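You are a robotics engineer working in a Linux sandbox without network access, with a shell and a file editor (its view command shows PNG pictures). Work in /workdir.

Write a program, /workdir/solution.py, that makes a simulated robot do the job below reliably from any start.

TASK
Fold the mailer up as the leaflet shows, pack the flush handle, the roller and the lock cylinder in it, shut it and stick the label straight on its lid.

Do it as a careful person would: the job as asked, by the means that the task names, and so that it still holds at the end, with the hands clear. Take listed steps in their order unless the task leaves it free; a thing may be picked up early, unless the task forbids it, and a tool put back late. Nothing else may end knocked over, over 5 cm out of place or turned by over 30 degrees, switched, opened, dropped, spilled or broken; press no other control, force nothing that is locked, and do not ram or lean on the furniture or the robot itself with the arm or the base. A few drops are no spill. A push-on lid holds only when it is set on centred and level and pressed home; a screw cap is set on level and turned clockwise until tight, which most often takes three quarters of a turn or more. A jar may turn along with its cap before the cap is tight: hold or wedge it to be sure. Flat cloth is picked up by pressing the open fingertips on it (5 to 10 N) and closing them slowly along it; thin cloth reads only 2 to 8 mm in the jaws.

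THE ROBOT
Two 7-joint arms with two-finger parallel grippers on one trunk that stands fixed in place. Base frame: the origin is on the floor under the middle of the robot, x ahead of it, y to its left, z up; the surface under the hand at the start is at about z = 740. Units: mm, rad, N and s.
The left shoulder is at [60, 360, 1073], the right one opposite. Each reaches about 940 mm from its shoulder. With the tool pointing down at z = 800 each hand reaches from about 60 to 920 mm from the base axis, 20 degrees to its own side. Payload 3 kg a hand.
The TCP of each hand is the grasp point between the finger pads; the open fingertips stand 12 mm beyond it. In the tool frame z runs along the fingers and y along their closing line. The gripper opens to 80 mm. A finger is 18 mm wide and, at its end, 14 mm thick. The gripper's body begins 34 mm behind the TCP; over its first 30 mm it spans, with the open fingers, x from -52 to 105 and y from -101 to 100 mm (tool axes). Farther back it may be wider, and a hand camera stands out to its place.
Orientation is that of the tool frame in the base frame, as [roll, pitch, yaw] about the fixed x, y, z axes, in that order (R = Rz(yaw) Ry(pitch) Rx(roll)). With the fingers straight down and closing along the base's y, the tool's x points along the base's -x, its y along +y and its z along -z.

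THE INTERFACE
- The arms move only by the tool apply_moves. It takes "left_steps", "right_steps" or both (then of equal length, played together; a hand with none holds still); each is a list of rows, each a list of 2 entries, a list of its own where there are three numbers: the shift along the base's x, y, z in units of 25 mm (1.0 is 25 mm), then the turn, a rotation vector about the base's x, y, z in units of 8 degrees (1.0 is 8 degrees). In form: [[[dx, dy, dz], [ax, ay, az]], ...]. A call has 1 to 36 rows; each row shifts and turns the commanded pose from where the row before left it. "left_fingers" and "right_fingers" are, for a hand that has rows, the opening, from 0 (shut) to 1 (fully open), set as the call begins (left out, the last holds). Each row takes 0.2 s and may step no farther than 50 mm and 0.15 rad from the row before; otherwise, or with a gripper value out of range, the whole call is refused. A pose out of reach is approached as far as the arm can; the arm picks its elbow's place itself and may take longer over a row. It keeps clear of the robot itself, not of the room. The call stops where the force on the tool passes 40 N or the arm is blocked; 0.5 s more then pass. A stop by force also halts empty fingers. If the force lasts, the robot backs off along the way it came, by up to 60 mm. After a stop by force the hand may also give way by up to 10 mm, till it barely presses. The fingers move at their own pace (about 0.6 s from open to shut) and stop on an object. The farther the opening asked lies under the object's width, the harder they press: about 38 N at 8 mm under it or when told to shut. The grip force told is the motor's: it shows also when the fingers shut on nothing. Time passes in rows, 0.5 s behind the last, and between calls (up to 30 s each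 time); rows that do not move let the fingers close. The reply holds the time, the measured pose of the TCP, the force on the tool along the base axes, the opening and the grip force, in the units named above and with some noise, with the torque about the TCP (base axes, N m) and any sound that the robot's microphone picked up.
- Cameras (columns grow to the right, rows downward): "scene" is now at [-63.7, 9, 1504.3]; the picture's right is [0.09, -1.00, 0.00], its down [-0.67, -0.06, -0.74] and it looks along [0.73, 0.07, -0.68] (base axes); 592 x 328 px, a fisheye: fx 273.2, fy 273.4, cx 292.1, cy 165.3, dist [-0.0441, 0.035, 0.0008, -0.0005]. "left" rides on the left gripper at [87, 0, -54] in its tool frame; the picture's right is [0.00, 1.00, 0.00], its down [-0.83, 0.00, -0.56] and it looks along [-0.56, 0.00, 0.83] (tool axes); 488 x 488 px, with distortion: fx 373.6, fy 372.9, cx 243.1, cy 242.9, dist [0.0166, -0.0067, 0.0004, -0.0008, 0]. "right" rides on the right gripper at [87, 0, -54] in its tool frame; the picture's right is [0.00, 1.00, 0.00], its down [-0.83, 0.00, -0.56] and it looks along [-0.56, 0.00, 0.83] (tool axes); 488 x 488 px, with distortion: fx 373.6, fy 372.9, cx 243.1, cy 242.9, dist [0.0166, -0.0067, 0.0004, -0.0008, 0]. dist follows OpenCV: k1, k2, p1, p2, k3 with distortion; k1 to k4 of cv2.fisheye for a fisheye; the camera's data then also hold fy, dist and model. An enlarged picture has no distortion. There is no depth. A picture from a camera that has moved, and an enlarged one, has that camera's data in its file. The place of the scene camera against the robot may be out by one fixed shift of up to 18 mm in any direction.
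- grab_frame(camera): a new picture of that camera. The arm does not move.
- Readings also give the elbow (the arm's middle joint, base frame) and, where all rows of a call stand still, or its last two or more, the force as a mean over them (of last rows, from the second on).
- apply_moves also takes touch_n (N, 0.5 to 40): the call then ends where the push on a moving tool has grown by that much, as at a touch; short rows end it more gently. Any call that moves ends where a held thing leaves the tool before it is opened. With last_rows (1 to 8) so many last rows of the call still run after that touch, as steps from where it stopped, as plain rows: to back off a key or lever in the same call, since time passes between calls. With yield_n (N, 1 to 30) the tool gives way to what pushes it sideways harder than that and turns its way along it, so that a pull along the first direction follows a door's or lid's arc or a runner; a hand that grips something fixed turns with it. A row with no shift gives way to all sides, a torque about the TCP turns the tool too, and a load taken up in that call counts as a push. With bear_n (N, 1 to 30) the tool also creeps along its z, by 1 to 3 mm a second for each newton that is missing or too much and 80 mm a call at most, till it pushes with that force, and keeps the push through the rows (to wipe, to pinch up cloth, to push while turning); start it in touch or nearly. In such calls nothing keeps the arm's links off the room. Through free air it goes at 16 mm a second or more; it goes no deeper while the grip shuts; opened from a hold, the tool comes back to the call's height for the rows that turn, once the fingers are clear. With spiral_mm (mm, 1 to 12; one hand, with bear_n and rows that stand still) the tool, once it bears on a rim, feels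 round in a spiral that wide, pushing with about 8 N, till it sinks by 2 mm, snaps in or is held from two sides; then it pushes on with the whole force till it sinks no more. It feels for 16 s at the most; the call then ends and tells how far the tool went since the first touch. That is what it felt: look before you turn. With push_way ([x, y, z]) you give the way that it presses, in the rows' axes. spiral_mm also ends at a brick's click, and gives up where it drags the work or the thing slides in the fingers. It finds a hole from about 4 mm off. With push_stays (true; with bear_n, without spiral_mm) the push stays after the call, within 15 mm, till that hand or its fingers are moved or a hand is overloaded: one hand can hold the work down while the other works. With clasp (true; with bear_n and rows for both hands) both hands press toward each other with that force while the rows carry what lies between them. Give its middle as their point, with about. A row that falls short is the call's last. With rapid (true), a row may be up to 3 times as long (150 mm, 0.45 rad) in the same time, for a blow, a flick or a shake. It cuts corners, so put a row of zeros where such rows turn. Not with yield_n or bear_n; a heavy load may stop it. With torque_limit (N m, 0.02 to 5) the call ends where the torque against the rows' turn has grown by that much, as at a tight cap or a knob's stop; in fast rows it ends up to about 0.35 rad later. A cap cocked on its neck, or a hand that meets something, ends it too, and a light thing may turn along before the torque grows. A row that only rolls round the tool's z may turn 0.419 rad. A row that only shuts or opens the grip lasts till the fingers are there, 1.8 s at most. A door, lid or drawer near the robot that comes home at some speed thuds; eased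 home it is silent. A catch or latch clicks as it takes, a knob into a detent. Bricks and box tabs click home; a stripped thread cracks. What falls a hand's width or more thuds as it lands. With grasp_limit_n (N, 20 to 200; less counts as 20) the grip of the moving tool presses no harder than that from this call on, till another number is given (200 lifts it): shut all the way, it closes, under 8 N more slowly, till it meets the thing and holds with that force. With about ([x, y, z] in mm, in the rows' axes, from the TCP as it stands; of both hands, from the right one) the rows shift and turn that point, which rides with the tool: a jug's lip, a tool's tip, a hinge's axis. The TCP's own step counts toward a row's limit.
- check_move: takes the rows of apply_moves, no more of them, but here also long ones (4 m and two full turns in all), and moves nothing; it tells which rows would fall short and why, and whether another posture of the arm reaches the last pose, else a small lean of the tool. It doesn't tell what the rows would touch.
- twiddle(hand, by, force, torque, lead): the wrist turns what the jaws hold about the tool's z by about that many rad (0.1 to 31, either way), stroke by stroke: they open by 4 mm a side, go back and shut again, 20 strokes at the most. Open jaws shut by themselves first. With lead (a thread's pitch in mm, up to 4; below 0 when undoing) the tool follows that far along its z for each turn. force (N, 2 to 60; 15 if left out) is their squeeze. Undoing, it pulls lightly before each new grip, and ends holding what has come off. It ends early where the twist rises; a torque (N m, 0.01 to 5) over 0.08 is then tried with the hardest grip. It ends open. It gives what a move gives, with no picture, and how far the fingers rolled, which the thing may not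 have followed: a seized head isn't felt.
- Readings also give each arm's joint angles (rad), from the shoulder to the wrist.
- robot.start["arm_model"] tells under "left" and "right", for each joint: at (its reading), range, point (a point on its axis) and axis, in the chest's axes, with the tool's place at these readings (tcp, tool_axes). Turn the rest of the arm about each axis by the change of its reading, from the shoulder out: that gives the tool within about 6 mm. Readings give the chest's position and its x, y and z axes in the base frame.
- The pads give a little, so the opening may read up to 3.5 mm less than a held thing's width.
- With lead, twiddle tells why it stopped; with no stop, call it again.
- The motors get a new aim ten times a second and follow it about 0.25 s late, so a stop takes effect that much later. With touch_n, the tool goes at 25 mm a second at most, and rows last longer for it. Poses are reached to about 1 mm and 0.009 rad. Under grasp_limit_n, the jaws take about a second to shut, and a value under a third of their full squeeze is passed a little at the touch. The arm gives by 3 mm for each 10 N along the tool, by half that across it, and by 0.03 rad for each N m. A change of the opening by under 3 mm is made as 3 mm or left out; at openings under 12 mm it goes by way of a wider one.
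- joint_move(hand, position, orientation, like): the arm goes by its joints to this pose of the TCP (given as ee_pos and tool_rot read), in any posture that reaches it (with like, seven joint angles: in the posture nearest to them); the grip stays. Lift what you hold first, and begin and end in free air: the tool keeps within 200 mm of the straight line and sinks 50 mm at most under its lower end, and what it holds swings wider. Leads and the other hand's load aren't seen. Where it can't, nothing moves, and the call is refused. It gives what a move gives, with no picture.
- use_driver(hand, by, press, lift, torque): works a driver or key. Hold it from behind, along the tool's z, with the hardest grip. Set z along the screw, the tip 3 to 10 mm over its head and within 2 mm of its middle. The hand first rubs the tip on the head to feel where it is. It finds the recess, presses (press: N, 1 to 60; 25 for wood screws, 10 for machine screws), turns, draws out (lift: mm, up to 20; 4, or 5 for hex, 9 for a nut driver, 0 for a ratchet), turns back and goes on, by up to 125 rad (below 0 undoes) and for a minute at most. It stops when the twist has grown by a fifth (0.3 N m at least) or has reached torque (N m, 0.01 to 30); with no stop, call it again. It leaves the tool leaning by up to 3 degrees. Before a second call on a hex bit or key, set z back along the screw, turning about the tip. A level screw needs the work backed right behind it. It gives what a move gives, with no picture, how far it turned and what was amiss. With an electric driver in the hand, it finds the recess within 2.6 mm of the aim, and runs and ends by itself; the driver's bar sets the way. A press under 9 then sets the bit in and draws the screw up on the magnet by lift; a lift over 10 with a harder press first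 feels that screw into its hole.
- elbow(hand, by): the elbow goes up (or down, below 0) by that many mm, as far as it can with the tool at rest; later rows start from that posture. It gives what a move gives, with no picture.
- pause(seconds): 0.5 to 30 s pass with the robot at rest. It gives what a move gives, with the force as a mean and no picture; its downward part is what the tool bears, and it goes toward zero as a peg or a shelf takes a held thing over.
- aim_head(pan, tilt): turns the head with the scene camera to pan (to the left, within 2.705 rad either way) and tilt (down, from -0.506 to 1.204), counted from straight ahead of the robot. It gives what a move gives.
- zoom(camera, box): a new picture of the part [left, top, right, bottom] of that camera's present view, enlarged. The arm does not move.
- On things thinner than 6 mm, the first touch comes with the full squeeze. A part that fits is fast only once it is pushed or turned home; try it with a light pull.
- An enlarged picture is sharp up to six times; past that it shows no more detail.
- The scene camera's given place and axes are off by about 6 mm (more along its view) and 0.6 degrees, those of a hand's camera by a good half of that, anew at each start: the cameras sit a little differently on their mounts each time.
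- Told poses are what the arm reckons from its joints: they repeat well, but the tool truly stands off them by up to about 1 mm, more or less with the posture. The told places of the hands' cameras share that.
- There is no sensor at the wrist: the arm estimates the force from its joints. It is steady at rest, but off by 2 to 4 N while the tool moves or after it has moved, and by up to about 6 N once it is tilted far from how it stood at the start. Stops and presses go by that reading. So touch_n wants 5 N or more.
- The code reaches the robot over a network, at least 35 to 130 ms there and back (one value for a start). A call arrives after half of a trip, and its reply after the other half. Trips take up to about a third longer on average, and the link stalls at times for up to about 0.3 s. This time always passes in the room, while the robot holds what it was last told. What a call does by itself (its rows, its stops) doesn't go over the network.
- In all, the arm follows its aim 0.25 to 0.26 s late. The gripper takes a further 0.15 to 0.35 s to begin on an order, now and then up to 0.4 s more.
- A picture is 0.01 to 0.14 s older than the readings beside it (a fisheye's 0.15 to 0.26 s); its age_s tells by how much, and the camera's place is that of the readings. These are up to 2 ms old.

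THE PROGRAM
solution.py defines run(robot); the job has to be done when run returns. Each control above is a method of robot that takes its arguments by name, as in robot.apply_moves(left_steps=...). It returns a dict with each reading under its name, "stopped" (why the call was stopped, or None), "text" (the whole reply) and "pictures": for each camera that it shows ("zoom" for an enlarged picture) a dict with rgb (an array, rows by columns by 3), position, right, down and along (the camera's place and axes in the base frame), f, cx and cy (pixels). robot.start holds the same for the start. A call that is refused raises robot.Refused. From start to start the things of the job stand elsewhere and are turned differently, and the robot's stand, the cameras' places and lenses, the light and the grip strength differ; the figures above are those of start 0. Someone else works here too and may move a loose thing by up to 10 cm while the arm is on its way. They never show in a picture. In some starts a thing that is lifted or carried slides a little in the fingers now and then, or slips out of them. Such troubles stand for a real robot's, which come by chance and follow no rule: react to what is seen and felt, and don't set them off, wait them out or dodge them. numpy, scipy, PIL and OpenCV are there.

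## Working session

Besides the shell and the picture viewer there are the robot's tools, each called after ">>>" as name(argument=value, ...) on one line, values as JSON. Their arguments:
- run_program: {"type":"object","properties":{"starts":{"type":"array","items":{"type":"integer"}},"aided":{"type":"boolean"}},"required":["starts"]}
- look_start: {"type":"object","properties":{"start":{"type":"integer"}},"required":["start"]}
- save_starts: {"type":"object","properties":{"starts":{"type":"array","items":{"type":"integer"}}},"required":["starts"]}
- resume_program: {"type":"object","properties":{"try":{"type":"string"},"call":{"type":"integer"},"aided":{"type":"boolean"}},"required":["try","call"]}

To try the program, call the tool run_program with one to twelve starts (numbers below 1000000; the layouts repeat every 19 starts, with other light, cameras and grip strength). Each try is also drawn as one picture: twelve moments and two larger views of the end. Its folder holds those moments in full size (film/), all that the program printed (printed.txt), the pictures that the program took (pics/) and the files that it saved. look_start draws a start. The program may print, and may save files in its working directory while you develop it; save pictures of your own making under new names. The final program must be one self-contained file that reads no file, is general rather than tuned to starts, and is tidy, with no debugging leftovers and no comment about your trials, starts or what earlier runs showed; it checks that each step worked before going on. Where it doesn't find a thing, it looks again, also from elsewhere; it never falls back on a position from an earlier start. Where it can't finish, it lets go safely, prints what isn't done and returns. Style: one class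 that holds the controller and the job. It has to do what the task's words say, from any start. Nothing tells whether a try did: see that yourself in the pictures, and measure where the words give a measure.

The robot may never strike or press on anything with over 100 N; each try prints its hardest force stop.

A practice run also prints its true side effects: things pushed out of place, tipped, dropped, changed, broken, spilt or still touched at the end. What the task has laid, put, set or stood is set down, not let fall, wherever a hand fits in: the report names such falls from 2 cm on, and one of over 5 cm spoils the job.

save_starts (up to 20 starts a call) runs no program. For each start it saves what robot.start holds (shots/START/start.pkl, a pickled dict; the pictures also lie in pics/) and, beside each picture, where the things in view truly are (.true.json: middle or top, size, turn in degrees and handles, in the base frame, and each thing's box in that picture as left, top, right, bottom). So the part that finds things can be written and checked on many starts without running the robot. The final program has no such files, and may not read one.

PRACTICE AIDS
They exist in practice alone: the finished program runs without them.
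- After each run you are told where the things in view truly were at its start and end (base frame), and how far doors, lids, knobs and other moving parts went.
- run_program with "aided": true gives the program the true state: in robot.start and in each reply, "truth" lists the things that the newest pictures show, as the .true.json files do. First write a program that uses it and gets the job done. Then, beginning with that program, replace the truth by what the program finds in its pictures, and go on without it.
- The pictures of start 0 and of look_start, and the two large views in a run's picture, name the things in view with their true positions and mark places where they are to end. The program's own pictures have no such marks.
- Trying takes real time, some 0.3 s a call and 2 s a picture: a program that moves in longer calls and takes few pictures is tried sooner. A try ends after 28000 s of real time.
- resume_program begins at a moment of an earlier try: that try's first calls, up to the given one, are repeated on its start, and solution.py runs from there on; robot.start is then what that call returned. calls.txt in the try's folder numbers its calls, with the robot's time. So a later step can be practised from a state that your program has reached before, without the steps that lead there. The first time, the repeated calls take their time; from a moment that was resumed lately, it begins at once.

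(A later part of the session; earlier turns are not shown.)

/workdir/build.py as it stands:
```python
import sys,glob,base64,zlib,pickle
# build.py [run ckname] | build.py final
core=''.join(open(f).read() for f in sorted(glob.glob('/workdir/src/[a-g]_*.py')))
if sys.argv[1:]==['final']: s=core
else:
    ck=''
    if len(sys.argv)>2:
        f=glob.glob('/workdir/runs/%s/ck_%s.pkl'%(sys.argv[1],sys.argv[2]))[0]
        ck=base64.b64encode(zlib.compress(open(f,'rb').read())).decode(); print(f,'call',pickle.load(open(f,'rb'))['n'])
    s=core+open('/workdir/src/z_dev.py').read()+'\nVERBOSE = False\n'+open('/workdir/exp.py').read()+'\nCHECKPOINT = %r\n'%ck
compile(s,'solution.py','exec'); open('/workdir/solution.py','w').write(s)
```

```bash
cd /workdir && python3 build.py 098_start1974 21 && grep -n "def find_label" -A42 src/d_things.py src/c_see.py | head -90
```

```text
/workdir/runs/098_start1974/ck_21.pkl call 506
src/d_things.py:95:    def find_label(self, view, height, likely=1):
src/d_things.py-96-        """The place of the label where it lies level at a height, or None."""
src/d_things.py-97-        x, y = LABEL[0] / 2, LABEL[1] / 2
src/d_things.py-98-        paper = cv2.morphologyEx(self.looks_like(view, 'label'), cv2.MORPH_CLOSE, np.ones((7, 7)))
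src/d_things.py-99-        header = self.looks_like(view, 'header')
src/d_things.py-100-        score, guess = self.search_patch(
src/d_things.py-101-            view, paper, [(-x - 12, -y - 12, x + 12, y + 12, -2), (-x, -y, x, y, 1)], height, likely)
src/d_things.py-102-        if score < 0.45:
src/d_things.py-103-            return None
src/d_things.py-104-        sheet, strip = (points + (0, 0, height) for points in (lattice((-x, -y), (x, y)), lattice((-36, 32), (36, 44), 3)))
src/d_things.py-105-        place, contrast = self.fit_outline(view, paper, lambda v: self.placed(sheet, v), guess, (3, 3, 4))
src/d_things.py-106-        printed, half = max((sample(header, project(self.corrected(view), self.placed(strip, place + (0, 0, half)))[0][None]).mean(), half)
src/d_things.py-107-                            for half in (0, 180))
src/d_things.py-108-        return place + (0, 0, half) if contrast > 0.4 and printed > 0.05 else None
src/d_things.py-109-
src/d_things.py-110-    def feeder(self, margin=5):
src/d_things.py-111-        """The spots of the table under the feeder and its label."""
src/d_things.py-112-        mask = np.zeros(MAP.shape[:2], np.uint8)
src/d_things.py-113-        outline = corners((-60 - margin, -21 - margin, 0), (60 + margin, 97 + margin, 0))
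src/d_things.py-114-        self.paint(mask, self.placed([*outline, (-38, -45 - margin, 0), (38, -45 - margin, 0)], self.label))
src/d_things.py-115-        return mask > 0
src/d_things.py-116-
src/d_things.py-117-    def map_table(self, view):
src/d_things.py-118-        """Find the table's near edge, and how far each spot is from things that must stay."""
src/d_things.py-119-        red, yellow, light = np.moveaxis(self.from_above(view, view['chroma'], MAP, outside=np.nan), -1, 0)
src/d_things.py-120-        rows, columns = MAP[:, 0, 0], MAP[0, :, 1]
src/d_things.py-121-        profile = np.nanmedian(np.nan_to_num(light[:, np.abs(columns - self.state['y']) < 450]), 1)
src/d_things.py-122-        rise = np.roll(profile, -3) - np.roll(profile, 1)
src/d_things.py-123-        rise[(rows < rows[4]) | (rows > self.state['x'])] = 0
src/d_things.py-124-        strong = np.flatnonzero(rise > min(0.2, 0.5 * rise.max()))
src/d_things.py-125-        self.edge = rows[strong[-1]] + CELL
src/d_things.py-126-        tint = np.dstack([red, yellow]) - self.table_tint['scene']
src/d_things.py-127-        level = np.clip(tint @ CARD_TINT / (CARD_TINT @ CARD_TINT), 0, 1.3)
src/d_things.py-128-        odd = np.linalg.norm(tint - level[..., None] * CARD_TINT, axis=-1)
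src/d_things.py-129-        free = np.uint8((odd < 0.05) & (np.abs(light - self.table_light['scene'] + 0.1) < 0.5))
src/d_things.py-130-        for name, place in self.items.items():
src/d_things.py-131-            x, y = ITEMS[name][0] / 2 + 25, ITEMS[name][1] / 2 + 25
src/d_things.py-132-            self.paint(free, self.placed(corners((-x, -y, 0), (x, y, 0)), place))
src/d_things.py-133-        self.paint(free, self.placed(BLANK * 1.03, [self.state[k] for k in ('x', 'y', 'yaw')]))
src/d_things.py-134-        free = cv2.morphologyEx(free, cv2.MORPH_CLOSE, np.ones((2, 2)))
src/d_things.py-135-        free[(rows < self.edge + 12)[:, None] | self.feeder()] = 0
src/d_things.py-136-        free = cv2.morphologyEx(free, cv2.MORPH_OPEN, np.ones((5, 5)))
src/d_things.py-137-        labels = cv2.connectedComponents(free, connectivity=4)[1]
```

```bash
cd /workdir && cat src/e_open.py
```

```text
    # ---- taking stock

    def view_from(self, hand, target, rot, distance):
        """A picture by a hand's camera that looks at a point from a distance."""
        self.travel({hand: at(target, rot, CAMERA_PLACE + distance * CAMERA_VIEW)})
        return self.picture(hand)

    def survey(self):
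        """Find the flat blank, and measure on it how the three cameras sit on their mounts."""
        mounts = {(hand, i): 3.5 if i < 3 else 0.35 for hand in HANDS for i in range(6)}
        head = {('scene', i): 20 if i < 3 else 0.8 for i in range(6)}
        place = {'x': 10, 'y': 10, 'yaw': 4}
        self.state.update(dict.fromkeys([*mounts, *head], 0.0))
        self.take(self.robot.aim_head(pan=-0.1, tilt=0.95))
        self.park(*HANDS)
        self.overview = self.picture('scene')
        self.learn_tint(self.overview)
        found = self.search_mailer(self.overview, range(0, 360, 5))
        views = []
        for hand in HANDS:
            for roll in (-55, 55):
                self.work_in(*self.placed([0, 50, 0], self.mailer_place())[:2], -90)
                views.append(self.view_from(hand, (0, 0, 0), turn('z', roll * SIDE[hand]) * turn('x', -20) * ACROSS, 420))
                if roll < 0:
                    self.learn_tint(views[-1])
                    found = self.search_mailer(views[-1], self.state['yaw'] + (vec(-4, 0, 4) if found else np.arange(0, 360, 5)))
            self.park(hand)
        self.fit(views, {**place, **mounts}, (14, 8, 4, 2))
        true = dict(self.state)
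        views.append(self.mailer_picture(70))
        self.search_mailer(views[-1], [true['yaw']])
        shift = vec(true['x'] - self.state['x'], true['y'] - self.state['y'], 0) @ views[-1]['axes']
        self.state = {**true, **{('scene', i): shift[i] for i in range(3)}}
        self.fit(views[-1:], head, (14, 8, 4))
        self.fit(views, {**place, **mounts, **head}, (3, 2, 2))
        if min(self.fit([view], {'x': 0.1}, (3,)) for view in views) < 0.35:
            raise Trouble('the pictures do not agree on the blank')
        self.learn_backdrop(self.table_picture())

    def look(self, changed=(), more=()):
        """Measure where the mailer is and how it is folded, with more pictures if there are any."""
        before = dict(self.state)
        if self.measure([self.mailer_picture(), *more], changed) < 0.62:
            self.search_mailer(self.mailer_picture(160), before['yaw'] + np.arange(-45, 46, 3))
            self.state.update({name: before[name] for name in CREASES})
            if self.measure([self.mailer_picture(), *more], changed) < 0.45:
                self.state = before
                raise Trouble('the mailer does not look as it should')
        self.work_on_mailer()

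    def unmoved(self):
        """Whether the mailer is where it was, as far as a new picture shows it."""
        before, place = dict(self.state), self.mailer_place()
        view = self.mailer_picture()
        pixels = project(self.corrected(view), rim_points(panel_frames(self.state)))[0]
        if sample(np.uint8(view['hidden']), pixels[None]).mean() > 0.8:
            return True
        share = self.fit([view], {'x': 5, 'y': 5, 'yaw': 2}, (10, 5, 3))
        drift = apart(self.mailer_place(), place)
        self.state = before
        return share > 0.55 and drift < 5

    def approach(self, paths, jaws=None):
        """Travel to the mailer; unless another hand holds it, see that it is still there."""
        self.travel(paths, jaws)
        if all(hand in paths or self.parked(hand) for hand in HANDS) and not self.unmoved():
            place = self.mailer_place()
            self.park(*paths)
            self.look()
            if apart(self.mailer_place(), place) > 15:
                raise Trouble('the mailer has been moved')
            self.travel(paths)

    def table_picture(self):
        return self.picture('scene', corners((220, -620, TABLE), (840, 440, TABLE)))

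    def seek(self, name, find, hand):
        """Look for a thing with the head's camera, then with a hand's from several places."""
        self.park(*HANDS)
        place = find(self.table_picture())
        for x, y in ((450, 320), (680, 320), (500, 0)):
            if place is None:
                point, rot = self.to_work((vec(x, -SIDE[hand] * y, TABLE), turn('y', 20) * NEUTRAL))
                place = find(self.view_from(hand, point, rot, 420))
                self.park(hand)
        if place is None:
            raise Trouble(f'the {name} is not in sight')
        return place

    def seek_label(self):
        self.label = self.seek('label', partial(self.find_label, height=LABEL_HEIGHT), 'right')

    def seek_item(self, name):
        self.items[name] = self.seek(name, partial(self.find_item, name=name, likely=self.open_ground()), 'left')

    def find_things(self):
        """Find the label and the items, and map the free part of the table."""
        self.seek_label()
        self.overview = self.picture('scene')
        self.map_table(self.overview)
        for name in ITEMS:
            self.seek_item(name)
        self.map_table(self.overview)

    def open_ground(self):
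        """The spots in the left arm's reach where an item may lie: on the free table or in its small gaps."""
        in_reach = np.linalg.norm(MAP - self.arms['left']['point'][0][:2], axis=-1) < 810
        return (self.room > -22) & (MAP[..., 0] > self.edge) & in_reach & ~self.feeder(10)

    # ---- making room

    def make_room(self):
        """Clear the blank's way, and turn it so that its lid points away from the robot."""
        self.find_things()
        way, self.work = self.plan_places()
        self.clear_way(way, self.work)
        self.slide_blank(way)
        if apart(self.mailer_place(), way[-1]) > 20:
            raise Trouble('the blank did not get to its place')

    def hand_room(self, pose):
        """How far a hand that works low down keeps from the things that must stay."""
        position, rot = pose
        return self.least(self.head_room, position + rot.apply(HAND_POINTS))

    def best_place(self, places, needs, cost):
        """Of places for the mailer, a cheap one that leaves room for it and the hands."""
        def worth(place):
            room = min(self.least(self.room, self.placed(BLANK_POINTS, place)),
                       self.least(self.head_room, self.placed(needs, place)))
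            return 20 * min(room, 10) - cost(place)
        return max(places, key=worth)

    def plan_places(self):
        """Choose where the first fold is made, where the rest, and the blank's way there."""
        start = self.mailer_place()
        front = self.edge + 84
        places = [vec(x, y, -90) for x in np.arange(front, max(front, 475) + 1, 10) for y in range(-200, 141, 10)]
        work = self.best_place(places, WORK_LANES, lambda p: abs(p[0] - 458) + 0.5 * abs(p[1] + 18))
        places = [vec(max(work[0] + dx, front), y, yaw) for dx in (-40, 0, 40) for y in range(-160, 171, 10)
                  for yaw in range(-120, -59, 10)]
        if abs(wrap(start[2] + 90)) < 30 and start[0] > work[0] - 45:
            places.append(start)
        stage = self.best_place(places, SQUEEZE_LANES, lambda p: 0.5 * (
            np.linalg.norm(p[:2] - work[:2]) + 3 * abs(p[2] + 90) + 120 * (p is not start)))
        if stage is start:
            return [start], work
        first, last = (vec(*self.placed(PIVOT, place)[:2], place[2]) for place in (start, stage))
        last[2] = first[2] + wrap(last[2] - first[2])
        vias = [first[:2] + (dx, dy) for dx in range(-120, 121, 20) for dy in range(-120, 161, 20)]
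        ways = [[first, last]] + [[first, vec(*via, first[2]), vec(*via, last[2]), last]
                                  for via in vias if via[0] > self.edge + 130]

        def worth(way):
            room = np.array([self.least(self.room, self.placed(BLANK_POINTS, p)) for p in self.along(way)])
            length = np.linalg.norm(np.diff(way, axis=0)[:, :2], axis=1).sum()
            return 20 * min(room.min(), room[0], 14) + 20 * np.minimum(room, 14).mean() - 0.3 * length

        return self.along(max(ways, key=worth)), work

    def along(self, way):
        """The places of the blank as its pivot goes through some places, in short steps."""
        steps = [way[0]]
        for start, end in zip(way, way[1:]):
            count = int(np.ceil(max(np.linalg.norm((end - start)[:2]) / 20, abs(end[2] - start[2]) / 5)))
            steps += list(np.linspace(start, end, count + 1)[1:])
        return [vec(*self.placed(-PIVOT, step)[:2], step[2]) for step in steps]

    def grasps(self, name, place, lean=0):
        """The two ways to take an item at a place, in the base frame, the easier for the wrist first."""
        _, lengthwise, offset = GRIPS[name]
        poses = []
        for half in (0, 180):
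            camera = turn('z', place[2] + half + 90 * lengthwise).apply([1, 0, 0])
            poses.append(at(vec(*place[:2], TABLE + 5 + lean / 18) + offset * camera,
                            axes(sin(lean) * camera - (0, 0, cos(lean)), camera)))
        return sorted(poses, key=lambda pose: pose[1].apply([1, 0, 0]) @ vec(1, -1, 0))

    def grasp_room(self, name, pose):
        """How far the hand that takes an item keeps from the other things."""
        half = min(GRIPS[name][0] + 16, 80) / 2
        fingers = pose[0] + pose[1].apply([(x, s * y, 0) for x in (-10, 0, 10)
                                          for y in (half, half + 8, half + 16) for s in (-1, 1)])
        gaps = [self.hand_room(pose)]
        for other, place in self.items.items():
            if other != name:
                local = turn('z', -place[2]).apply(fingers - (*place[:2], 0))[:, :2]
                gaps.append((np.abs(local) - item_extent(other)).max(1).min())
        return min(gaps)

    def item_room(self, field, name, place):
        x, y = item_extent(name)
        return self.least(field, self.placed([(u, v, 0) for u in (-x, 0, x) for v in (-y, y)], place))

    def cramped(self, name):
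        """Whether an item lies too near the shoulder for an upright hand."""
        return all(np.linalg.norm(self.from_shoulder('left', pose)) < 325 for pose in self.grasps(name, self.items[name]))

    def keep_free(self, *areas):
        """Map how far each spot is from some areas, each the hull of points at a place."""
        taken = np.zeros(MAP.shape[:2], np.uint8)
        for points, place in areas:
            self.paint(taken, self.placed(points, place))
        self.off_way = CELL * cv2.distanceTransform(1 - taken, cv2.DIST_L2, 5)

    def clear_way(self, way, work):
        """Move aside the items that lie where the blank or the hands will pass."""
        carry = np.linspace(way[-1], vec(*work[:2], way[-1][2] + wrap(work[2] - way[-1][2])), 6)
        lanes = ((-300, -45), (300, 30)), ((-215, 0), (215, 190)), ((-150, -215), (150, 0))
        self.keep_free(*((BLANK, place) for place in (*way, *carry)), (lattice((-295, -25), (295, 25)), way[-1]),
                       *((lattice(*lane), work) for lane in lanes))

        def handiness(name):
            room = max(self.grasp_room(name, pose) for pose in self.grasps(name, self.items[name]))
            return min(room, 10) + 0.01 * self.items[name][0]

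        for _ in range(2 * len(ITEMS)):
            blocking = [name for name, place in self.items.items() if self.item_room(self.off_way, name, place) < 10]
            if not blocking:
                return
            self.set_aside(max(blocking, key=handiness))
        raise Trouble('items are still in the way of the blank')

    def spare_place(self, name, lean):
        """A place for an item that is out of the way and easy to take it from."""
        def spine(item, place):
            return self.placed([(u * item_extent(item)[0], 0, 0) for u in (-1, 0, 1)], place)

        def worth(place):
            off_way = self.item_room(self.off_way, name, place)
            room = min(off_way, self.item_room(self.room, name, place) + 6)
            if room < 14:
                return room - 1e5
            poses = [self.grasps(name, place, angle)[0] for angle in (0, lean)]
            stretches = [np.linalg.norm(self.from_shoulder('left', pose)) for pose in poses]
            gap = np.linalg.norm(spine(name, place)[:, None] - others, axis=-1).min()
            return (8 * min(self.grasp_room(name, poses[0]), 12) + 8 * min(gap, 75) + 3 * min(off_way, 30)
                    - 5 * max(390 - min(stretches), max(stretches) - 670, 0)
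                    - 0.2 * np.linalg.norm(place[:2] - self.items[name][:2]))

        others = np.concatenate([spine(*item) for item in self.items.items() if item[0] != name])
        return max((vec(x, y, yaw) for x in np.arange(self.edge + 40, 800, 20)
                    for y in np.arange(self.work[1], 460, 15) for yaw in range(0, 180, 30)), key=worth)

    def locate(self, name):
        """Find an item anew with the left hand's camera; returns how far off it was."""
        before = self.items[name]
        near = np.interp(np.linalg.norm(MAP - before[:2], axis=-1), (0, 125, 135), (1, 0.8, 0))
        place = self.find_item(self.picture('left'), name, near * self.open_ground())
        if place is None:
            self.seek_item(name)
            return np.inf
        self.items[name] = place
        return max(np.linalg.norm((place - before)[:2]), abs(wrap((place - before)[2], 180)))

    def pick(self, name, onward, lean=0):
        """Take an item off the table with the left hand, which then is to go on along a path."""
        width = GRIPS[name][0]
        opening = min(width + 16, 80)

        def path(pose):
            return [back(pose, 100), pose, *onward(pose)]

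        def nearest():
            return min(map(self.to_work, self.grasps(name, self.items[name], lean)),
                       key=lambda pose: (pose[1] * self.now('left')[1].inv()).magnitude())

        for _ in range(6):
            grasp = max(self.grasps(name, self.items[name], lean), key=lambda pose: (
                min(self.grasp_room(name, pose), 2) + 10 * self.best_ease('left', path(self.to_work(pose)))))
            self.travel({'left': path(self.to_work(grasp))}, {'left': opening})
            if self.locate(name) > 15:
                continue
            self.move({'left': back(nearest(), 40)})
            if self.locate(name) > 10:
                continue
            pose = nearest()
            self.move({'left': back(pose, 20)}, step=20)
            if self.move({'left': pose}, step=8, strict=False):
                self.move(jaws={'left': 0}, wait=3)
                if width - 3 < self.opening('left') < width + 3 + 16 * (name == 'roller'):
                    self.taken = pose
                    return self.carry([shifted(pose, dz=30)], 15)
            self.let_go('left', opening, 60)
        raise Trouble(f'the {name} could not be taken')

    def carry(self, path, step=25):
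        self.move({'left': path}, step=step, spin=0.1)
        if self.opening('left') < 10:
            raise Trouble('the item slipped out of the fingers')

    def set_down(self, pose):
        """Lower the item in hand until it is there or touches something."""
        self.move({'left': pose}, step=8, strict=False, touch_n=12)
        if self.now('left')[0][2] > pose[0][2] + 22:
            raise Trouble('something is in the way of the item')
        self.taken = None

    def set_aside(self, name):
        lean = 35 * self.cramped(name)
        place = self.spare_place(name, lean)
        goal = self.to_work(self.grasps(name, place, lean)[0])

        def onward(pose):
            return self.route('left', shifted(pose, dz=30), shifted(goal, dz=30), 28)

        self.pick(name, onward, lean)
        self.carry(onward(self.taken))
        self.set_down(shifted(goal, dz=1))
        self.items[name] = place
        self.let_go('left', min(self.opening('left') + 16, 80), 95)
        self.locate(name)

    def cage_pose(self, place, corner, roll, gap=0.0, dz=1.2):
        """Shut fingertips in a corner between an ear and a side flap of the blank at a place."""
        half = np.abs(turn('z', roll).as_matrix()[:2, :2]) @ (14, 9) - 1.5 * abs(sin(2 * roll))
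        point = (corner[0] * (156 + half[0] + gap), corner[1] * (57.5 + half[1] + gap), dz)
        return self.seen_from(place, at(point, turn('z', roll) * ACROSS))

    def cages(self, way):
        """Ways to hold the blank by two opposite corners and how far each takes it, the best first."""
        options = []
        for corner in itertools.product((-1, 1), repeat=2):
            line = np.degrees(np.arctan2(70 * corner[1], 168 * corner[0]))
            places = list(itertools.takewhile(lambda place: abs(wrap(place[2] + line - 90)) < 73, way))
            grips, eases = {}, {}
            for hand, own in zip(HANDS, (corner, (-corner[0], -corner[1]))):
                grips[hand] = [(own, roll) for roll in range(0, 360, 45)]
                eases[hand] = np.zeros((len(grips[hand]), len(places)))
                for row, grip in zip(eases[hand], grips[hand]):
                    path = list(itertools.takewhile(lambda pose: self.hand_room(self.to_base(pose)) > 4,
                                                    (self.cage_pose(place, *grip) for place in places)))
                    if len(path) > 1:
                        row[:len(path)] = np.max([self.eases(hand, path, posture) for posture in POSTURES[:3]], 0)
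                        row -= 0.15 * abs(sin(2 * grip[1]))
            for last in range(1, len(places)):
                ease = min(*(eases[hand][:, last].max() for hand in HANDS), 0.85)
                if ease > 0.25 and (last % 3 == 0 or last == len(places) - 1):
                    options.append((last / (len(way) - 1) + 0.3 * (last == len(way) - 1) + 2 * ease, last,
                                    {hand: grips[hand][eases[hand][:, last].argmax()] for hand in HANDS}))
        return [option[1:] for option in sorted(options, key=lambda option: -option[0])]

    def slide_blank(self, way):
        """Slide the flat blank along its way, caught between the fingertips of both hands."""
        def poses(places, gap, dz=1.2):
            return {hand: [self.cage_pose(place, *grips[hand], gap, dz) for place in places] for hand in HANDS}

        self.park(*HANDS)
        self.look()
        while len(way) > 1:
            if apart(self.mailer_place(), way[0]) > 25:
                raise Trouble('the blank is off its way')
            way = [self.mailer_place(), *way[1:]]
            for last, grips in sorted(self.cages(way), key=lambda cage: self.tried.count(cage[1]))[:8]:
                paths = {hand: poses(way[:1], 6, 60)[hand] + poses(way[:last + 1], 0)[hand] for hand in HANDS}
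                if all(self.suit(*pair) for pair in paths.items()) and self.can_reach(paths):
                    break
            else:
                raise Trouble('the hands cannot get round the blank')
            self.approach(paths, dict.fromkeys(HANDS, 0))
            self.tried.append(grips)
            self.move(poses([self.mailer_place()], 6, 10), step=20)
            self.move(poses([self.mailer_place()], 6), step=4)
            self.move(poses([self.mailer_place()], 2), step=4)
            self.move(poses(way[1:last + 1], 2), step=10, spin=0.06, wait=1)
            way, self.tried = way[last:], []
            self.move(poses(way[:1], 7), step=4)
            self.move(poses(way[:1], 7, 60), step=20)
            self.state.update(x=way[0][0], y=way[0][1], yaw=wrap(way[0][2]))
            self.park(*HANDS)
            self.look()
```

>>> resume_program(try="098_start1974", call=506, aided=true)

```text
start 1974: the program crashed; ended at 1120 s after 36 calls; force stops 0; side effects: sp label is still touched; picture: runs/101_start1974/film.png
truly, at the start (base frame, mm): mailer middle [392.0, -113.0, 741.0], turned -82.0 degrees; flush handle middle [463.0, 198.0, 748.0], turned 80.0 degrees; mailer inside top [396.0, -113.0, 743.0], turned -82.0 degrees; roller middle [356.0, 238.0, 748.0], turned 171.0 degrees; lock cylinder middle [331.0, 166.0, 747.0], turned -86.0 degrees; label middle [480.0, -429.0, 815.0], turned -72.0 degrees; mailer right lid wing middle [578.0, -207.0, 741.0], turned to 0.0 degrees (shut 90.0, open 0.0); mailer right back ear middle [494.0, -230.0, 741.0], turned to 0.0 degrees (shut 90.0, open 0.0); label feeder middle [517.0, -417.0, 777.0], turned -72.0 degrees; mailer right wall top middle [416.0, -283.0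, 741.0], turned to 0.0 degrees (shut 90.0, open 0.0); mailer right outer wall middle [411.0, -250.0, 741.0], turned to 0.0 degrees (shut 90.0, open 0.0); mailer right inner wall middle [420.0, -314.0, 741.0], turned to 0.0 degrees (shut 90.0, open 0.0); mailer lid middle [560.0, -89.0, 741.0], turned to -0.0 degrees (shut 90.0, open 0.0); mailer back wall middle [477.0, -101.0, 741.0], turned to -0.0 degrees (shut 90.0, open 0.0); mailer left lid wing middle [544.0, 28.0, 741.0], turned to 0.0 degrees (shut 90.0, open 0.0); mailer tuck flap middle [640.0, -78.0, 741.0], turned to -0.0 degrees (shut 90.0, open 0.0)
truly, at the end (base frame, mm): mailer middle [380.0, -27.0, 741.0], turned -102.0 degrees; label middle [382.0, -43.0, 814.0], turned -102.0 degrees; mailer lid middle [381.0, -28.0, 799.0], turned to 90.5 degrees (shut 90.0, open 0.0); mailer tuck flap middle [328.0, -16.0, 771.0], turned to 89.1 degrees (shut 90.0, open 0.0); mailer front wall middle [325.0, -16.0, 771.0], turned to 89.1 degrees (shut 90.0, open 0.0); mailer right wall top middle [359.0, -130.0, 801.0], turned to 85.4 degrees (shut 90.0, open 0.0); mailer back wall middle [435.0, -39.0, 771.0], turned to 91.3 degrees (shut 90.0, open 0.0); mailer right inner wall middle [359.0, -127.0, 772.0], turned to 93.9 degrees (shut 90.0, open 0.0); mailer right outer wall middle [358.0, -134.0, 771.0], turned to 89.5 degrees (shut 90.0, open 0.0); mailer left lid wing middle [401.0, 67.0, 777.0], turned to 90.0 degrees (shut 90.0, open 0.0); mailer left wall top middle [402.0, 75.0, 801.0], turned to 87.2 degrees (shut 90.0, open 0.0); mailer left inner wall middle [401.0, 72.0, 772.0], turned to 92.1 degrees (shut 90.0, open 0.0); mailer left outer wall middle [403.0, 79.0, 771.0], turned to 89.5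 degrees (shut 90.0, open 0.0); folded blue work t-shirt middle [458.0, 530.0, 769.0], turned -89.0 degrees; folded blue work t-shirt middle [453.0, 532.0, 749.0], turned -91.0 degrees; label feeder middle [517.0, -417.0, 777.0], turned -72.0 degrees
truly, parts that move: mailer right lid wing turns from 90 (shut) to 0 (open) degrees: 0 at the start, 0 to 90.1 on the way, 90.1 at the end; mailer right back ear turns from 90 (shut) to 0 (open) degrees: 0 at the start, 0 to 0 on the way, 0 at the end; mailer right wall top turns from 90 (shut) to 0 (open) degrees: 0 at the start, 0 to 85.5 on the way, 85.4 at the end; mailer right outer wall turns from 90 (shut) to 0 (open) degrees: 0 at the start, 0 to 89.5 on the way, 89.5 at the end; mailer right inner wall turns from 90 (shut) to 0 (open) degrees: 0 at the start, 0 to 93.9 on the way, 93.9 at the end; mailer lid turns from 90 (shut) to 0 (open) degrees: -0 at the start, -0 to 91.5 on the way, 90.5 at the end; mailer back wall turns from 90 (shut) to 0 (open) degrees: -0 at the start, -0 to 91.3 on the way, 91.3 at the end; mailer left lid wing turns from 90 (shut) to 0 (open) degrees: 0 at the start, 0 to 90 on the way, 90 at the end
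Traceback (most recent call last):
  File "solution.py", line 2178, in run
    script(job)
    ~~~~~~^^^^^
  File "solution.py", line 2208, in script
    for p in between(way[7], way[8], 2) + between(way[8], way[9], 2):
                             ~~~^^^
IndexError: list index out of range
```

```bash
cd /workdir && cat runs/101_start1974/log.txt | cut -c1-220; cat > exp.py <<'E'
VERBOSE = True
E
python3 build.py 098_start1974 21
```

```text
  [507] label 75.0 [ 480.4 -426.1  287.8] ([480.0, -429.0, 815.0], -72.0, 0, 'rel -72') mine 24.0
  [508] posture right 3 off 0.02
  [512] label 75.0 [ 482.3 -430.3  288.2] ([480.0, -429.0, 815.0], -72.0, 0, 'rel -72') mine 24.4
  [521] look 0.70 moved[-0.1  2.2  0.2] err[-0.2  0.1 -0.3]  Rfe=90(+0) Router=90(+0) Rinner=94(-4)
  [523] REFUSED joint_move it found no way there; nothing moved
  [524] REFUSED joint_move it found no way there; nothing moved
  [526] posture right 5 off 0.05
  [527] suit right 0.63 True [401. -43. 920.] suit:2081 < travel:556
4 536 (array([13.9, 11.8, 86. ]), 30, [76.0, 90.0, 0.0]) [-0.  -1.4 -2.1]
5 538 (array([14. , 10.8, 81. ]), 23, [76.0, 90.0, 0.0]) [ 0.9 -1.  -0.4]
6 540 (array([13.9, 11.8, 73. ]), 2, [76.0, 90.0, 0.0]) [ 0.3 -3.  12.4]
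open 542 (array([ 18.6, -21.9,  74. ]), 18, [76.0, 90.0, 0.0]) [ 0.2 -0.8 -2.2]
/workdir/runs/098_start1974/ck_21.pkl call 506
```

>>> resume_program(try="098_start1974", call=506, aided=true)

```text
start 1974: the program ran to its end; ended at 1156 s after 53 calls; force stops 0; side effects: none; picture: runs/102_start1974/film.png
truly, at the start (base frame, mm): mailer middle [392.0, -113.0, 741.0], turned -82.0 degrees; flush handle middle [463.0, 198.0, 748.0], turned 80.0 degrees; mailer inside top [396.0, -113.0, 743.0], turned -82.0 degrees; roller middle [356.0, 238.0, 748.0], turned 171.0 degrees; lock cylinder middle [331.0, 166.0, 747.0], turned -86.0 degrees; label middle [480.0, -429.0, 815.0], turned -72.0 degrees; mailer right lid wing middle [578.0, -207.0, 741.0], turned to 0.0 degrees (shut 90.0, open 0.0); mailer right back ear middle [494.0, -230.0, 741.0], turned to 0.0 degrees (shut 90.0, open 0.0); label feeder middle [517.0, -417.0, 777.0], turned -72.0 degrees; mailer right wall top middle [416.0, -283.0, 741.0], turned to 0.0 degrees (shut 90.0, open 0.0); mailer right outer wall middle [411.0, -250.0, 741.0], turned to 0.0 degrees (shut 90.0, open 0.0); mailer right inner wall middle [420.0, -314.0, 741.0], turned to 0.0 degrees (shut 90.0, open 0.0); mailer lid middle [560.0, -89.0, 741.0], turned to -0.0 degrees (shut 90.0, open 0.0); mailer back wall middle [477.0, -101.0, 741.0], turned to -0.0 degrees (shut 90.0, open 0.0); mailer left lid wing middle [544.0, 28.0, 741.0], turned to 0.0 degrees (shut 90.0, open 0.0); mailer tuck flap middle [640.0, -78.0, 741.0], turned to -0.0 degrees (shut 90.0, open 0.0)
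truly, at the end (base frame, mm): mailer middle [407.0, -27.0, 741.0], turned -96.0 degrees; label middle [406.0, -41.0, 800.0], turned -96.0 degrees; label feeder middle [516.0, -417.0, 777.0], turned -72.0 degrees; folded blue work t-shirt middle [458.0, 530.0, 769.0], turned -89.0 degrees; folded blue work t-shirt middle [453.0, 532.0, 749.0], turned -91.0 degrees; louvre slat middle [461.0, -695.0, 764.0], turned -90.0 degrees; louvre slat middle [431.0, -695.0, 764.0], turned -90.0 degrees; louvre slat middle [401.0, -695.0, 764.0], turned -90.0 degrees; white keeper strip middle [521.0, -690.0, 746.0], turned -1.0 degrees; mailer right wall top middle [396.0, -131.0, 801.0], turned to 85.5 degrees (shut 90.0, open 0.0); white keeper strip middle [573.0, -690.0, 746.0], turned 1.0 degrees; mailer right outer wall middle [396.0, -135.0, 771.0], turned to 89.5 degrees (shut 90.0, open 0.0); mailer left wall top middle [419.0, 78.0, 801.0], turned to 87.3 degrees (shut 90.0, open 0.0); mailer right inner wall middle [396.0, -128.0, 772.0], turned to 93.8 degrees (shut 90.0, open 0.0); mailer right lid wing middle [398.0, -123.0, 776.0], turned to 90.1 degrees (shut 90.0, open 0.0); mailer right front ear middle [364.0, -128.0, 770.0], turned to 89.5 degrees (shut 90.0, open 0.0)
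truly, parts that move: mailer right lid wing turns from 90 (shut) to 0 (open) degrees: 0 at the start, 0 to 90.1 on the way, 90.1 at the end; mailer right back ear turns from 90 (shut) to 0 (open) degrees: 0 at the start, 0 to 0 on the way, 0 at the end; mailer right wall top turns from 90 (shut) to 0 (open) degrees: 0 at the start, 0 to 85.5 on the way, 85.5 at the end; mailer right outer wall turns from 90 (shut) to 0 (open) degrees: 0 at the start, 0 to 89.5 on the way, 89.5 at the end; mailer right inner wall turns from 90 (shut) to 0 (open) degrees: 0 at the start, 0 to 93.8 on the way, 93.8 at the end; mailer lid turns from 90 (shut) to 0 (open) degrees: -0 at the start, -0 to 91.5 on the way, 91.5 at the end; mailer back wall turns from 90 (shut) to 0 (open) degrees: -0 at the start, -0 to 91 on the way, 90.9 at the end; mailer left lid wing turns from 90 (shut) to 0 (open) degrees: 0 at the start, 0 to 90 on the way, 90 at the end
```

```bash
cd /workdir && cat runs/102_start1974/log.txt | cut -c1-260; ls runs/102_start1974/pics
```

```text
21 sticking the label on @506 t=1062 cpu=1
  [507] label 60.5 None (array([389.5, 116.6,  75. ]), -72.0, 0, 'rel 24') 
  [508] label 75.0 [ 480.3 -426.1  287.5] ([480.0, -429.0, 815.0], -72.0, 0, 'rel -72') mine 23.7
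  [509] posture right 3 off 0.01
  [512] lag travel:557 < peel_label:1866 < put_label_on:1907 r p[424.  74. 113.] e[-0.4 -0.7  0.9] F[ 0. -1. -3.] o55.9 q[-2.2  1.   1.2  2.8 -0.6  0.3  0.7]
  [513] label 75.0 [ 483.  -431.4  288.2] ([480.0, -429.0, 815.0], -72.0, 0, 'rel -72') mine 24.4
  [514] lag peel_label:1872 < put_label_on:1907 r p[402.  96.  82.] e[ 0.4  0.6 -0.4] F[ 1. -2. -4.] o55.9 q[-1.9  1.   1.1  2.7 -0.6  0.1  0.7]
  [515] lag peel_label:1873 < put_label_on:1907 r p[399. 102. 103.] e[ 0.5  0.5 -1. ] F[ 2. -2. -4.] o55.9 q[-2.   1.   1.1  2.7 -0.6  0.2  0.8]
  [516] lag peel_label:1875 < put_label_on:1907 r p[400.  99. 104.] e[ 0.5  0.1 -0.4] F[ 0. -1. -4.] o43.9 q[-2.   1.   1.2  2.8 -0.6  0.2  0.8]
  [517] lag peel_label:1875 < put_label_on:1907 r p[402.  96. 102.] e[ 0.4  0.3 -0.4] F[ 1. -1. -3.] o29.9 q[-2.   1.   1.1  2.8 -0.6  0.2  0.7]
  [518] lag peel_label:1875 < put_label_on:1907 r p[404.  91.  97.] e[ 0.5  0.3 -0.4] F[ 1. -0. -3.] o14.0 q[-2.   1.   1.1  2.8 -0.6  0.2  0.7]
  [519] lag peel_label:1877 < put_label_on:1907 r p[405.  89.  96.] e[ 0.6  0.2 -0.1] F[ 2. -3. -3.] o0.5 q[-2.   1.   1.1  2.8 -0.7  0.2  0.8]
  [520] lag peel_label:1878 < put_label_on:1907 r p[391. 118. 185.] e[-0.1  0.5 -0.6] F[ 0. -2. -3.] o0.5 q[-2.1  1.   1.4  2.8 -0.5  0.3  0.9]
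  hold (25, -1)
  [521] lag park:565 < suit:547 < suit:2080 < travel:556 
  [522] REFUSED joint_move it found no way there; nothing moved
  [523] REFUSED joint_move it found no way there; nothing moved
  [524] REFUSED joint_move it found no way there; nothing moved
  [525] posture right 5 off 0.04
  [526] suit right 0.63 True [401. -46. 920.] suit:2081 < travel:556 < approach:1073 < lay_label:1886
  [527] lag travel:557 < approach:1073 < lay_label:1886 < lay_label:2144 r p[ 19.  -3. 181.] e[1.9 0.5 0.5] F[ 1. -2. -3.] o0.5 q[ 2.5  0.9 -1.5  2.6  2.3  0.4  0.7]
  [529] lag lay_label:1887 < lay_label:2144 < put_label_on:1908 r p[ 16.  -3. 144.] e[-0.6 -0.3  0.1] F[ 1. -2. -2.] o0.5 q[ 2.4  1.  -1.3  2.6  2.4  0.4  0.7]
  [530] lag lay_label:1888 < lay_label:2144 < put_label_on:1908 r p[ 16. -23.  98.] e[-0.9 -1.   0.2] F[ 1. -0. -2.] o0.5 q[ 2.3  0.8 -1.2  2.6  2.2  0.5  0.8]
  [531] STOP stopped in row 12 (right hand): the force on the tool changed by as much as was asked; the @ lay_label:1889 < lay_label:2144 < put_label_on:1908
        r p[ 16. -23.  84.] e[ -0.7  -1.  -13.9] F[-1. -1. -2.] o0.5 q[ 2.2  0.8 -1.2  2.6  2.2  0.6  0.8]
  [531] lag lay_label:1889 < lay_label:2144 < put_label_on:1908 r p[ 16. -23.  84.] e[0. 0. 0.] F[-1. -1. -2.] o0.5 q[ 2.2  0.8 -1.2  2.6  2.2  0.6  0.8]
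  [532] lag lay_label:1891 < lay_label:2144 < put_label_on:1908 r p[ 16. -15.  88.] e[-0.2  0.5  0.1] F[ 1. -2. -3.] o16.4 q[ 2.2  0.8 -1.2  2.6  2.2  0.6  0.8]
  [533] lag lay_label:1892 < lay_label:2144 < put_label_on:1908 r p[ 17. -55.  88.] e[ 0.7  0.2 -0.2] F[ 1. -0. -3.] o16.4 q[ 2.4  0.8 -1.2  2.6  2.3  0.5  0.8]
  [534] lag lay_label:1893 < lay_label:2144 < put_label_on:1908 r p[ 16. -55. 138.] e[ 0.1 -0.1 -0.5] F[ 0. -1. -3.] o16.4 q[ 2.5  0.6 -1.4  2.7  2.1  0.4  0.9]
  [535] lag park:565 < label_on_lid:1899 < put_label_on:1909 
  [536] label 60.5 [405.4 -42.2 263.7] (array([11.7,  1.2, 60. ]), -96.0, 1, 'rel 0') mine -0.2
  [537] look 0.80 moved[0.9 2.2 0.2] err[-0.  -0.6 -0.3]  Router=90(+0) Rinner=94(-4)
22 pressing the label down @537 t=1122 cpu=4
  [538] label 60.5 [405.5 -42.1 263.6] (array([13.4,  0.5, 60. ]), -96.0, 1, 'rel 0') mine -0.1
  [539] posture right 1 off 0.02
  [541] lag travel:557 < approach:1073 < press_label:1920 r p[ 14.  36. 106.] e[-0.2 -0.   0.4] F[-1.  0. -1.] o24.4 q[-0.6  0.8  1.2  2.3 -1.1  0.8  1.5]
  [543] lag press_label:1922 r p[14. 36. 79.] e[-0.1  0.2 -0.3] F[ 0. -1. -1.] o24.4 q[-0.5  0.8  1.1  2.3 -1.1  0.8  1.5]
  [544] STOP stopped in row 5 (right hand): the force on the tool changed by as much as was asked; the  @ press_label:1923
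        r p[15. 36. 74.] e[ 0.2  0.2 -5.1] F[ 0.  1. -0.] o24.4 q[-0.5  0.8  1.1  2.3 -1.1  0.8  1.5]
  [544] lag press_label:1923 r p[15. 36. 74.] e[0. 0. 0.] F[ 0.  1. -0.] o24.4 q[-0.5  0.8  1.1  2.3 -1.1  0.8  1.5]
  [545] lag press_label:1924 r p[14. 36. 79.] e[-0.1  0.1 -0.5] F[ 1. -2. -2.] o24.4 q[-0.5  0.8  1.1  2.3 -1.1  0.8  1.5]
  [546] lag press_label:1922 r p[15. 18. 79.] e[0.4 0.3 0.1] F[ 0. -0. -0.] o24.4 q[-0.5  0.8  1.1  2.4 -1.1  0.8  1.6]
  [547] STOP stopped in row 5 (right hand): the force on the tool changed by as much as was asked; the  @ press_label:1923
        r p[14. 18. 74.] e[-0.5  0.3 -5.5] F[ 0. -0. -0.] o24.4 q[-0.5  0.8  1.1  2.4 -1.1  0.8  1.6]
  [547] lag press_label:1923 r p[14. 18. 74.] e[0. 0. 0.] F[ 0. -0. -0.] o24.4 q[-0.5  0.8  1.1  2.4 -1.1  0.8  1.6]
  [548] lag press_label:1924 r p[15. 18. 79.] e[ 0.4  0.2 -0.2] F[ 2.  1. -2.] o24.4 q[-0.5  0.8  1.1  2.4 -1.1  0.8  1.6]
  [549] lag press_label:1922 r p[16.  0. 78.] e[ 1. -0.  0.] F[-0. -0. -1.] o24.4 q[-0.5  0.7  1.1  2.4 -1.1  0.7  1.6]
  [550] STOP stopped in row 5 (right hand): the force on the tool changed by as much as was asked; the  @ press_label:1923
        r p[15.  0. 73.] e[ 0.1  0.2 -5.6] F[ 0. -1.  0.] o24.4 q[-0.5  0.7  1.1  2.4 -1.1  0.7  1.6]
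  [550] lag press_label:1923 r p[15.  0. 73.] e[0. 0. 0.] F[ 0. -1.  0.] o24.4 q[-0.5  0.7  1.1  2.4 -1.1  0.7  1.6]
  [551] lag press_label:1924 r p[15. -0. 78.] e[ 0.2 -0.4 -0.1] F[ 1. -0. -2.] o24.4 q[-0.5  0.7  1.1  2.4 -1.1  0.7  1.6]
  [552] lag press_label:1922 r p[ 15. -18.  78.] e[ 0.6 -0.2  0.2] F[-1.  1. -1.] o24.4 q[-0.5  0.7  1.1  2.4 -1.1  0.7  1.6]
  [553] STOP stopped in row 5 (right hand): the force on the tool changed by as much as was asked; the  @ press_label:1923
        r p[ 15. -18.  73.] e[-0.  -0.1 -5.2] F[ 1.  1. -0.] o24.4 q[-0.5  0.7  1.1  2.4 -1.1  0.7  1.7]
  [553] lag press_label:1923 r p[ 15. -18.  73.] e[0. 0. 0.] F[ 1.  1. -0.] o24.4 q[-0.5  0.7  1.1  2.4 -1.1  0.7  1.7]
  [554] lag press_label:1924 r p[ 15. -18.  78.] e[ 0.1 -0.2  0. ] F[ 0. -1. -1.] o24.4 q[-0.5  0.7  1.1  2.4 -1.1  0.7  1.6]
  [555] lag press_label:1922 r p[ 14. -36.  78.] e[-0.3  0.   0.2] F[ 1.  1. -2.] o24.4 q[-0.5  0.7  1.1  2.5 -1.1  0.7  1.7]
  [556] STOP stopped in row 5 (right hand): the force on the tool changed by as much as was asked; the  @ press_label:1923
        r p[ 14. -36.  72.] e[-0.6 -0.3 -5.7] F[ 0. -1. -0.] o24.4 q[-0.5  0.7  1.1  2.5 -1.1  0.7  1.7]
  [556] lag press_label:1923 r p[ 14. -36.  72.] e[0. 0. 0.] F[ 0. -1. -0.] o24.4 q[-0.5  0.7  1.1  2.5 -1.1  0.7  1.7]
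  [557] lag press_label:1924 r p[ 15. -35.  77.] e[ 0.4  0.8 -0.6] F[-1.  1. -3.] o24.4 q[-0.5  0.7  1.1  2.5 -1.1  0.7  1.7]
  [558] lag park:565 < review:1957 
  [559] look 0.70 moved[0.  0.6 0.3] err[ 0.3  0.5 -0.2]  Rfe=90(+0)
end @559 t=1156
563_zoom.json
563_zoom.png
564_zoom.json
564_zoom.png
565_zoom.json
565_zoom.png
570_right.json
570_right.png
585_zoom.json
585_zoom.png
594_zoom.json
594_zoom.png
595_zoom.json
595_zoom.png
596_zoom.json
596_zoom.png
600_zoom.json
600_zoom.png
617_zoom.json
617_zoom.png
```

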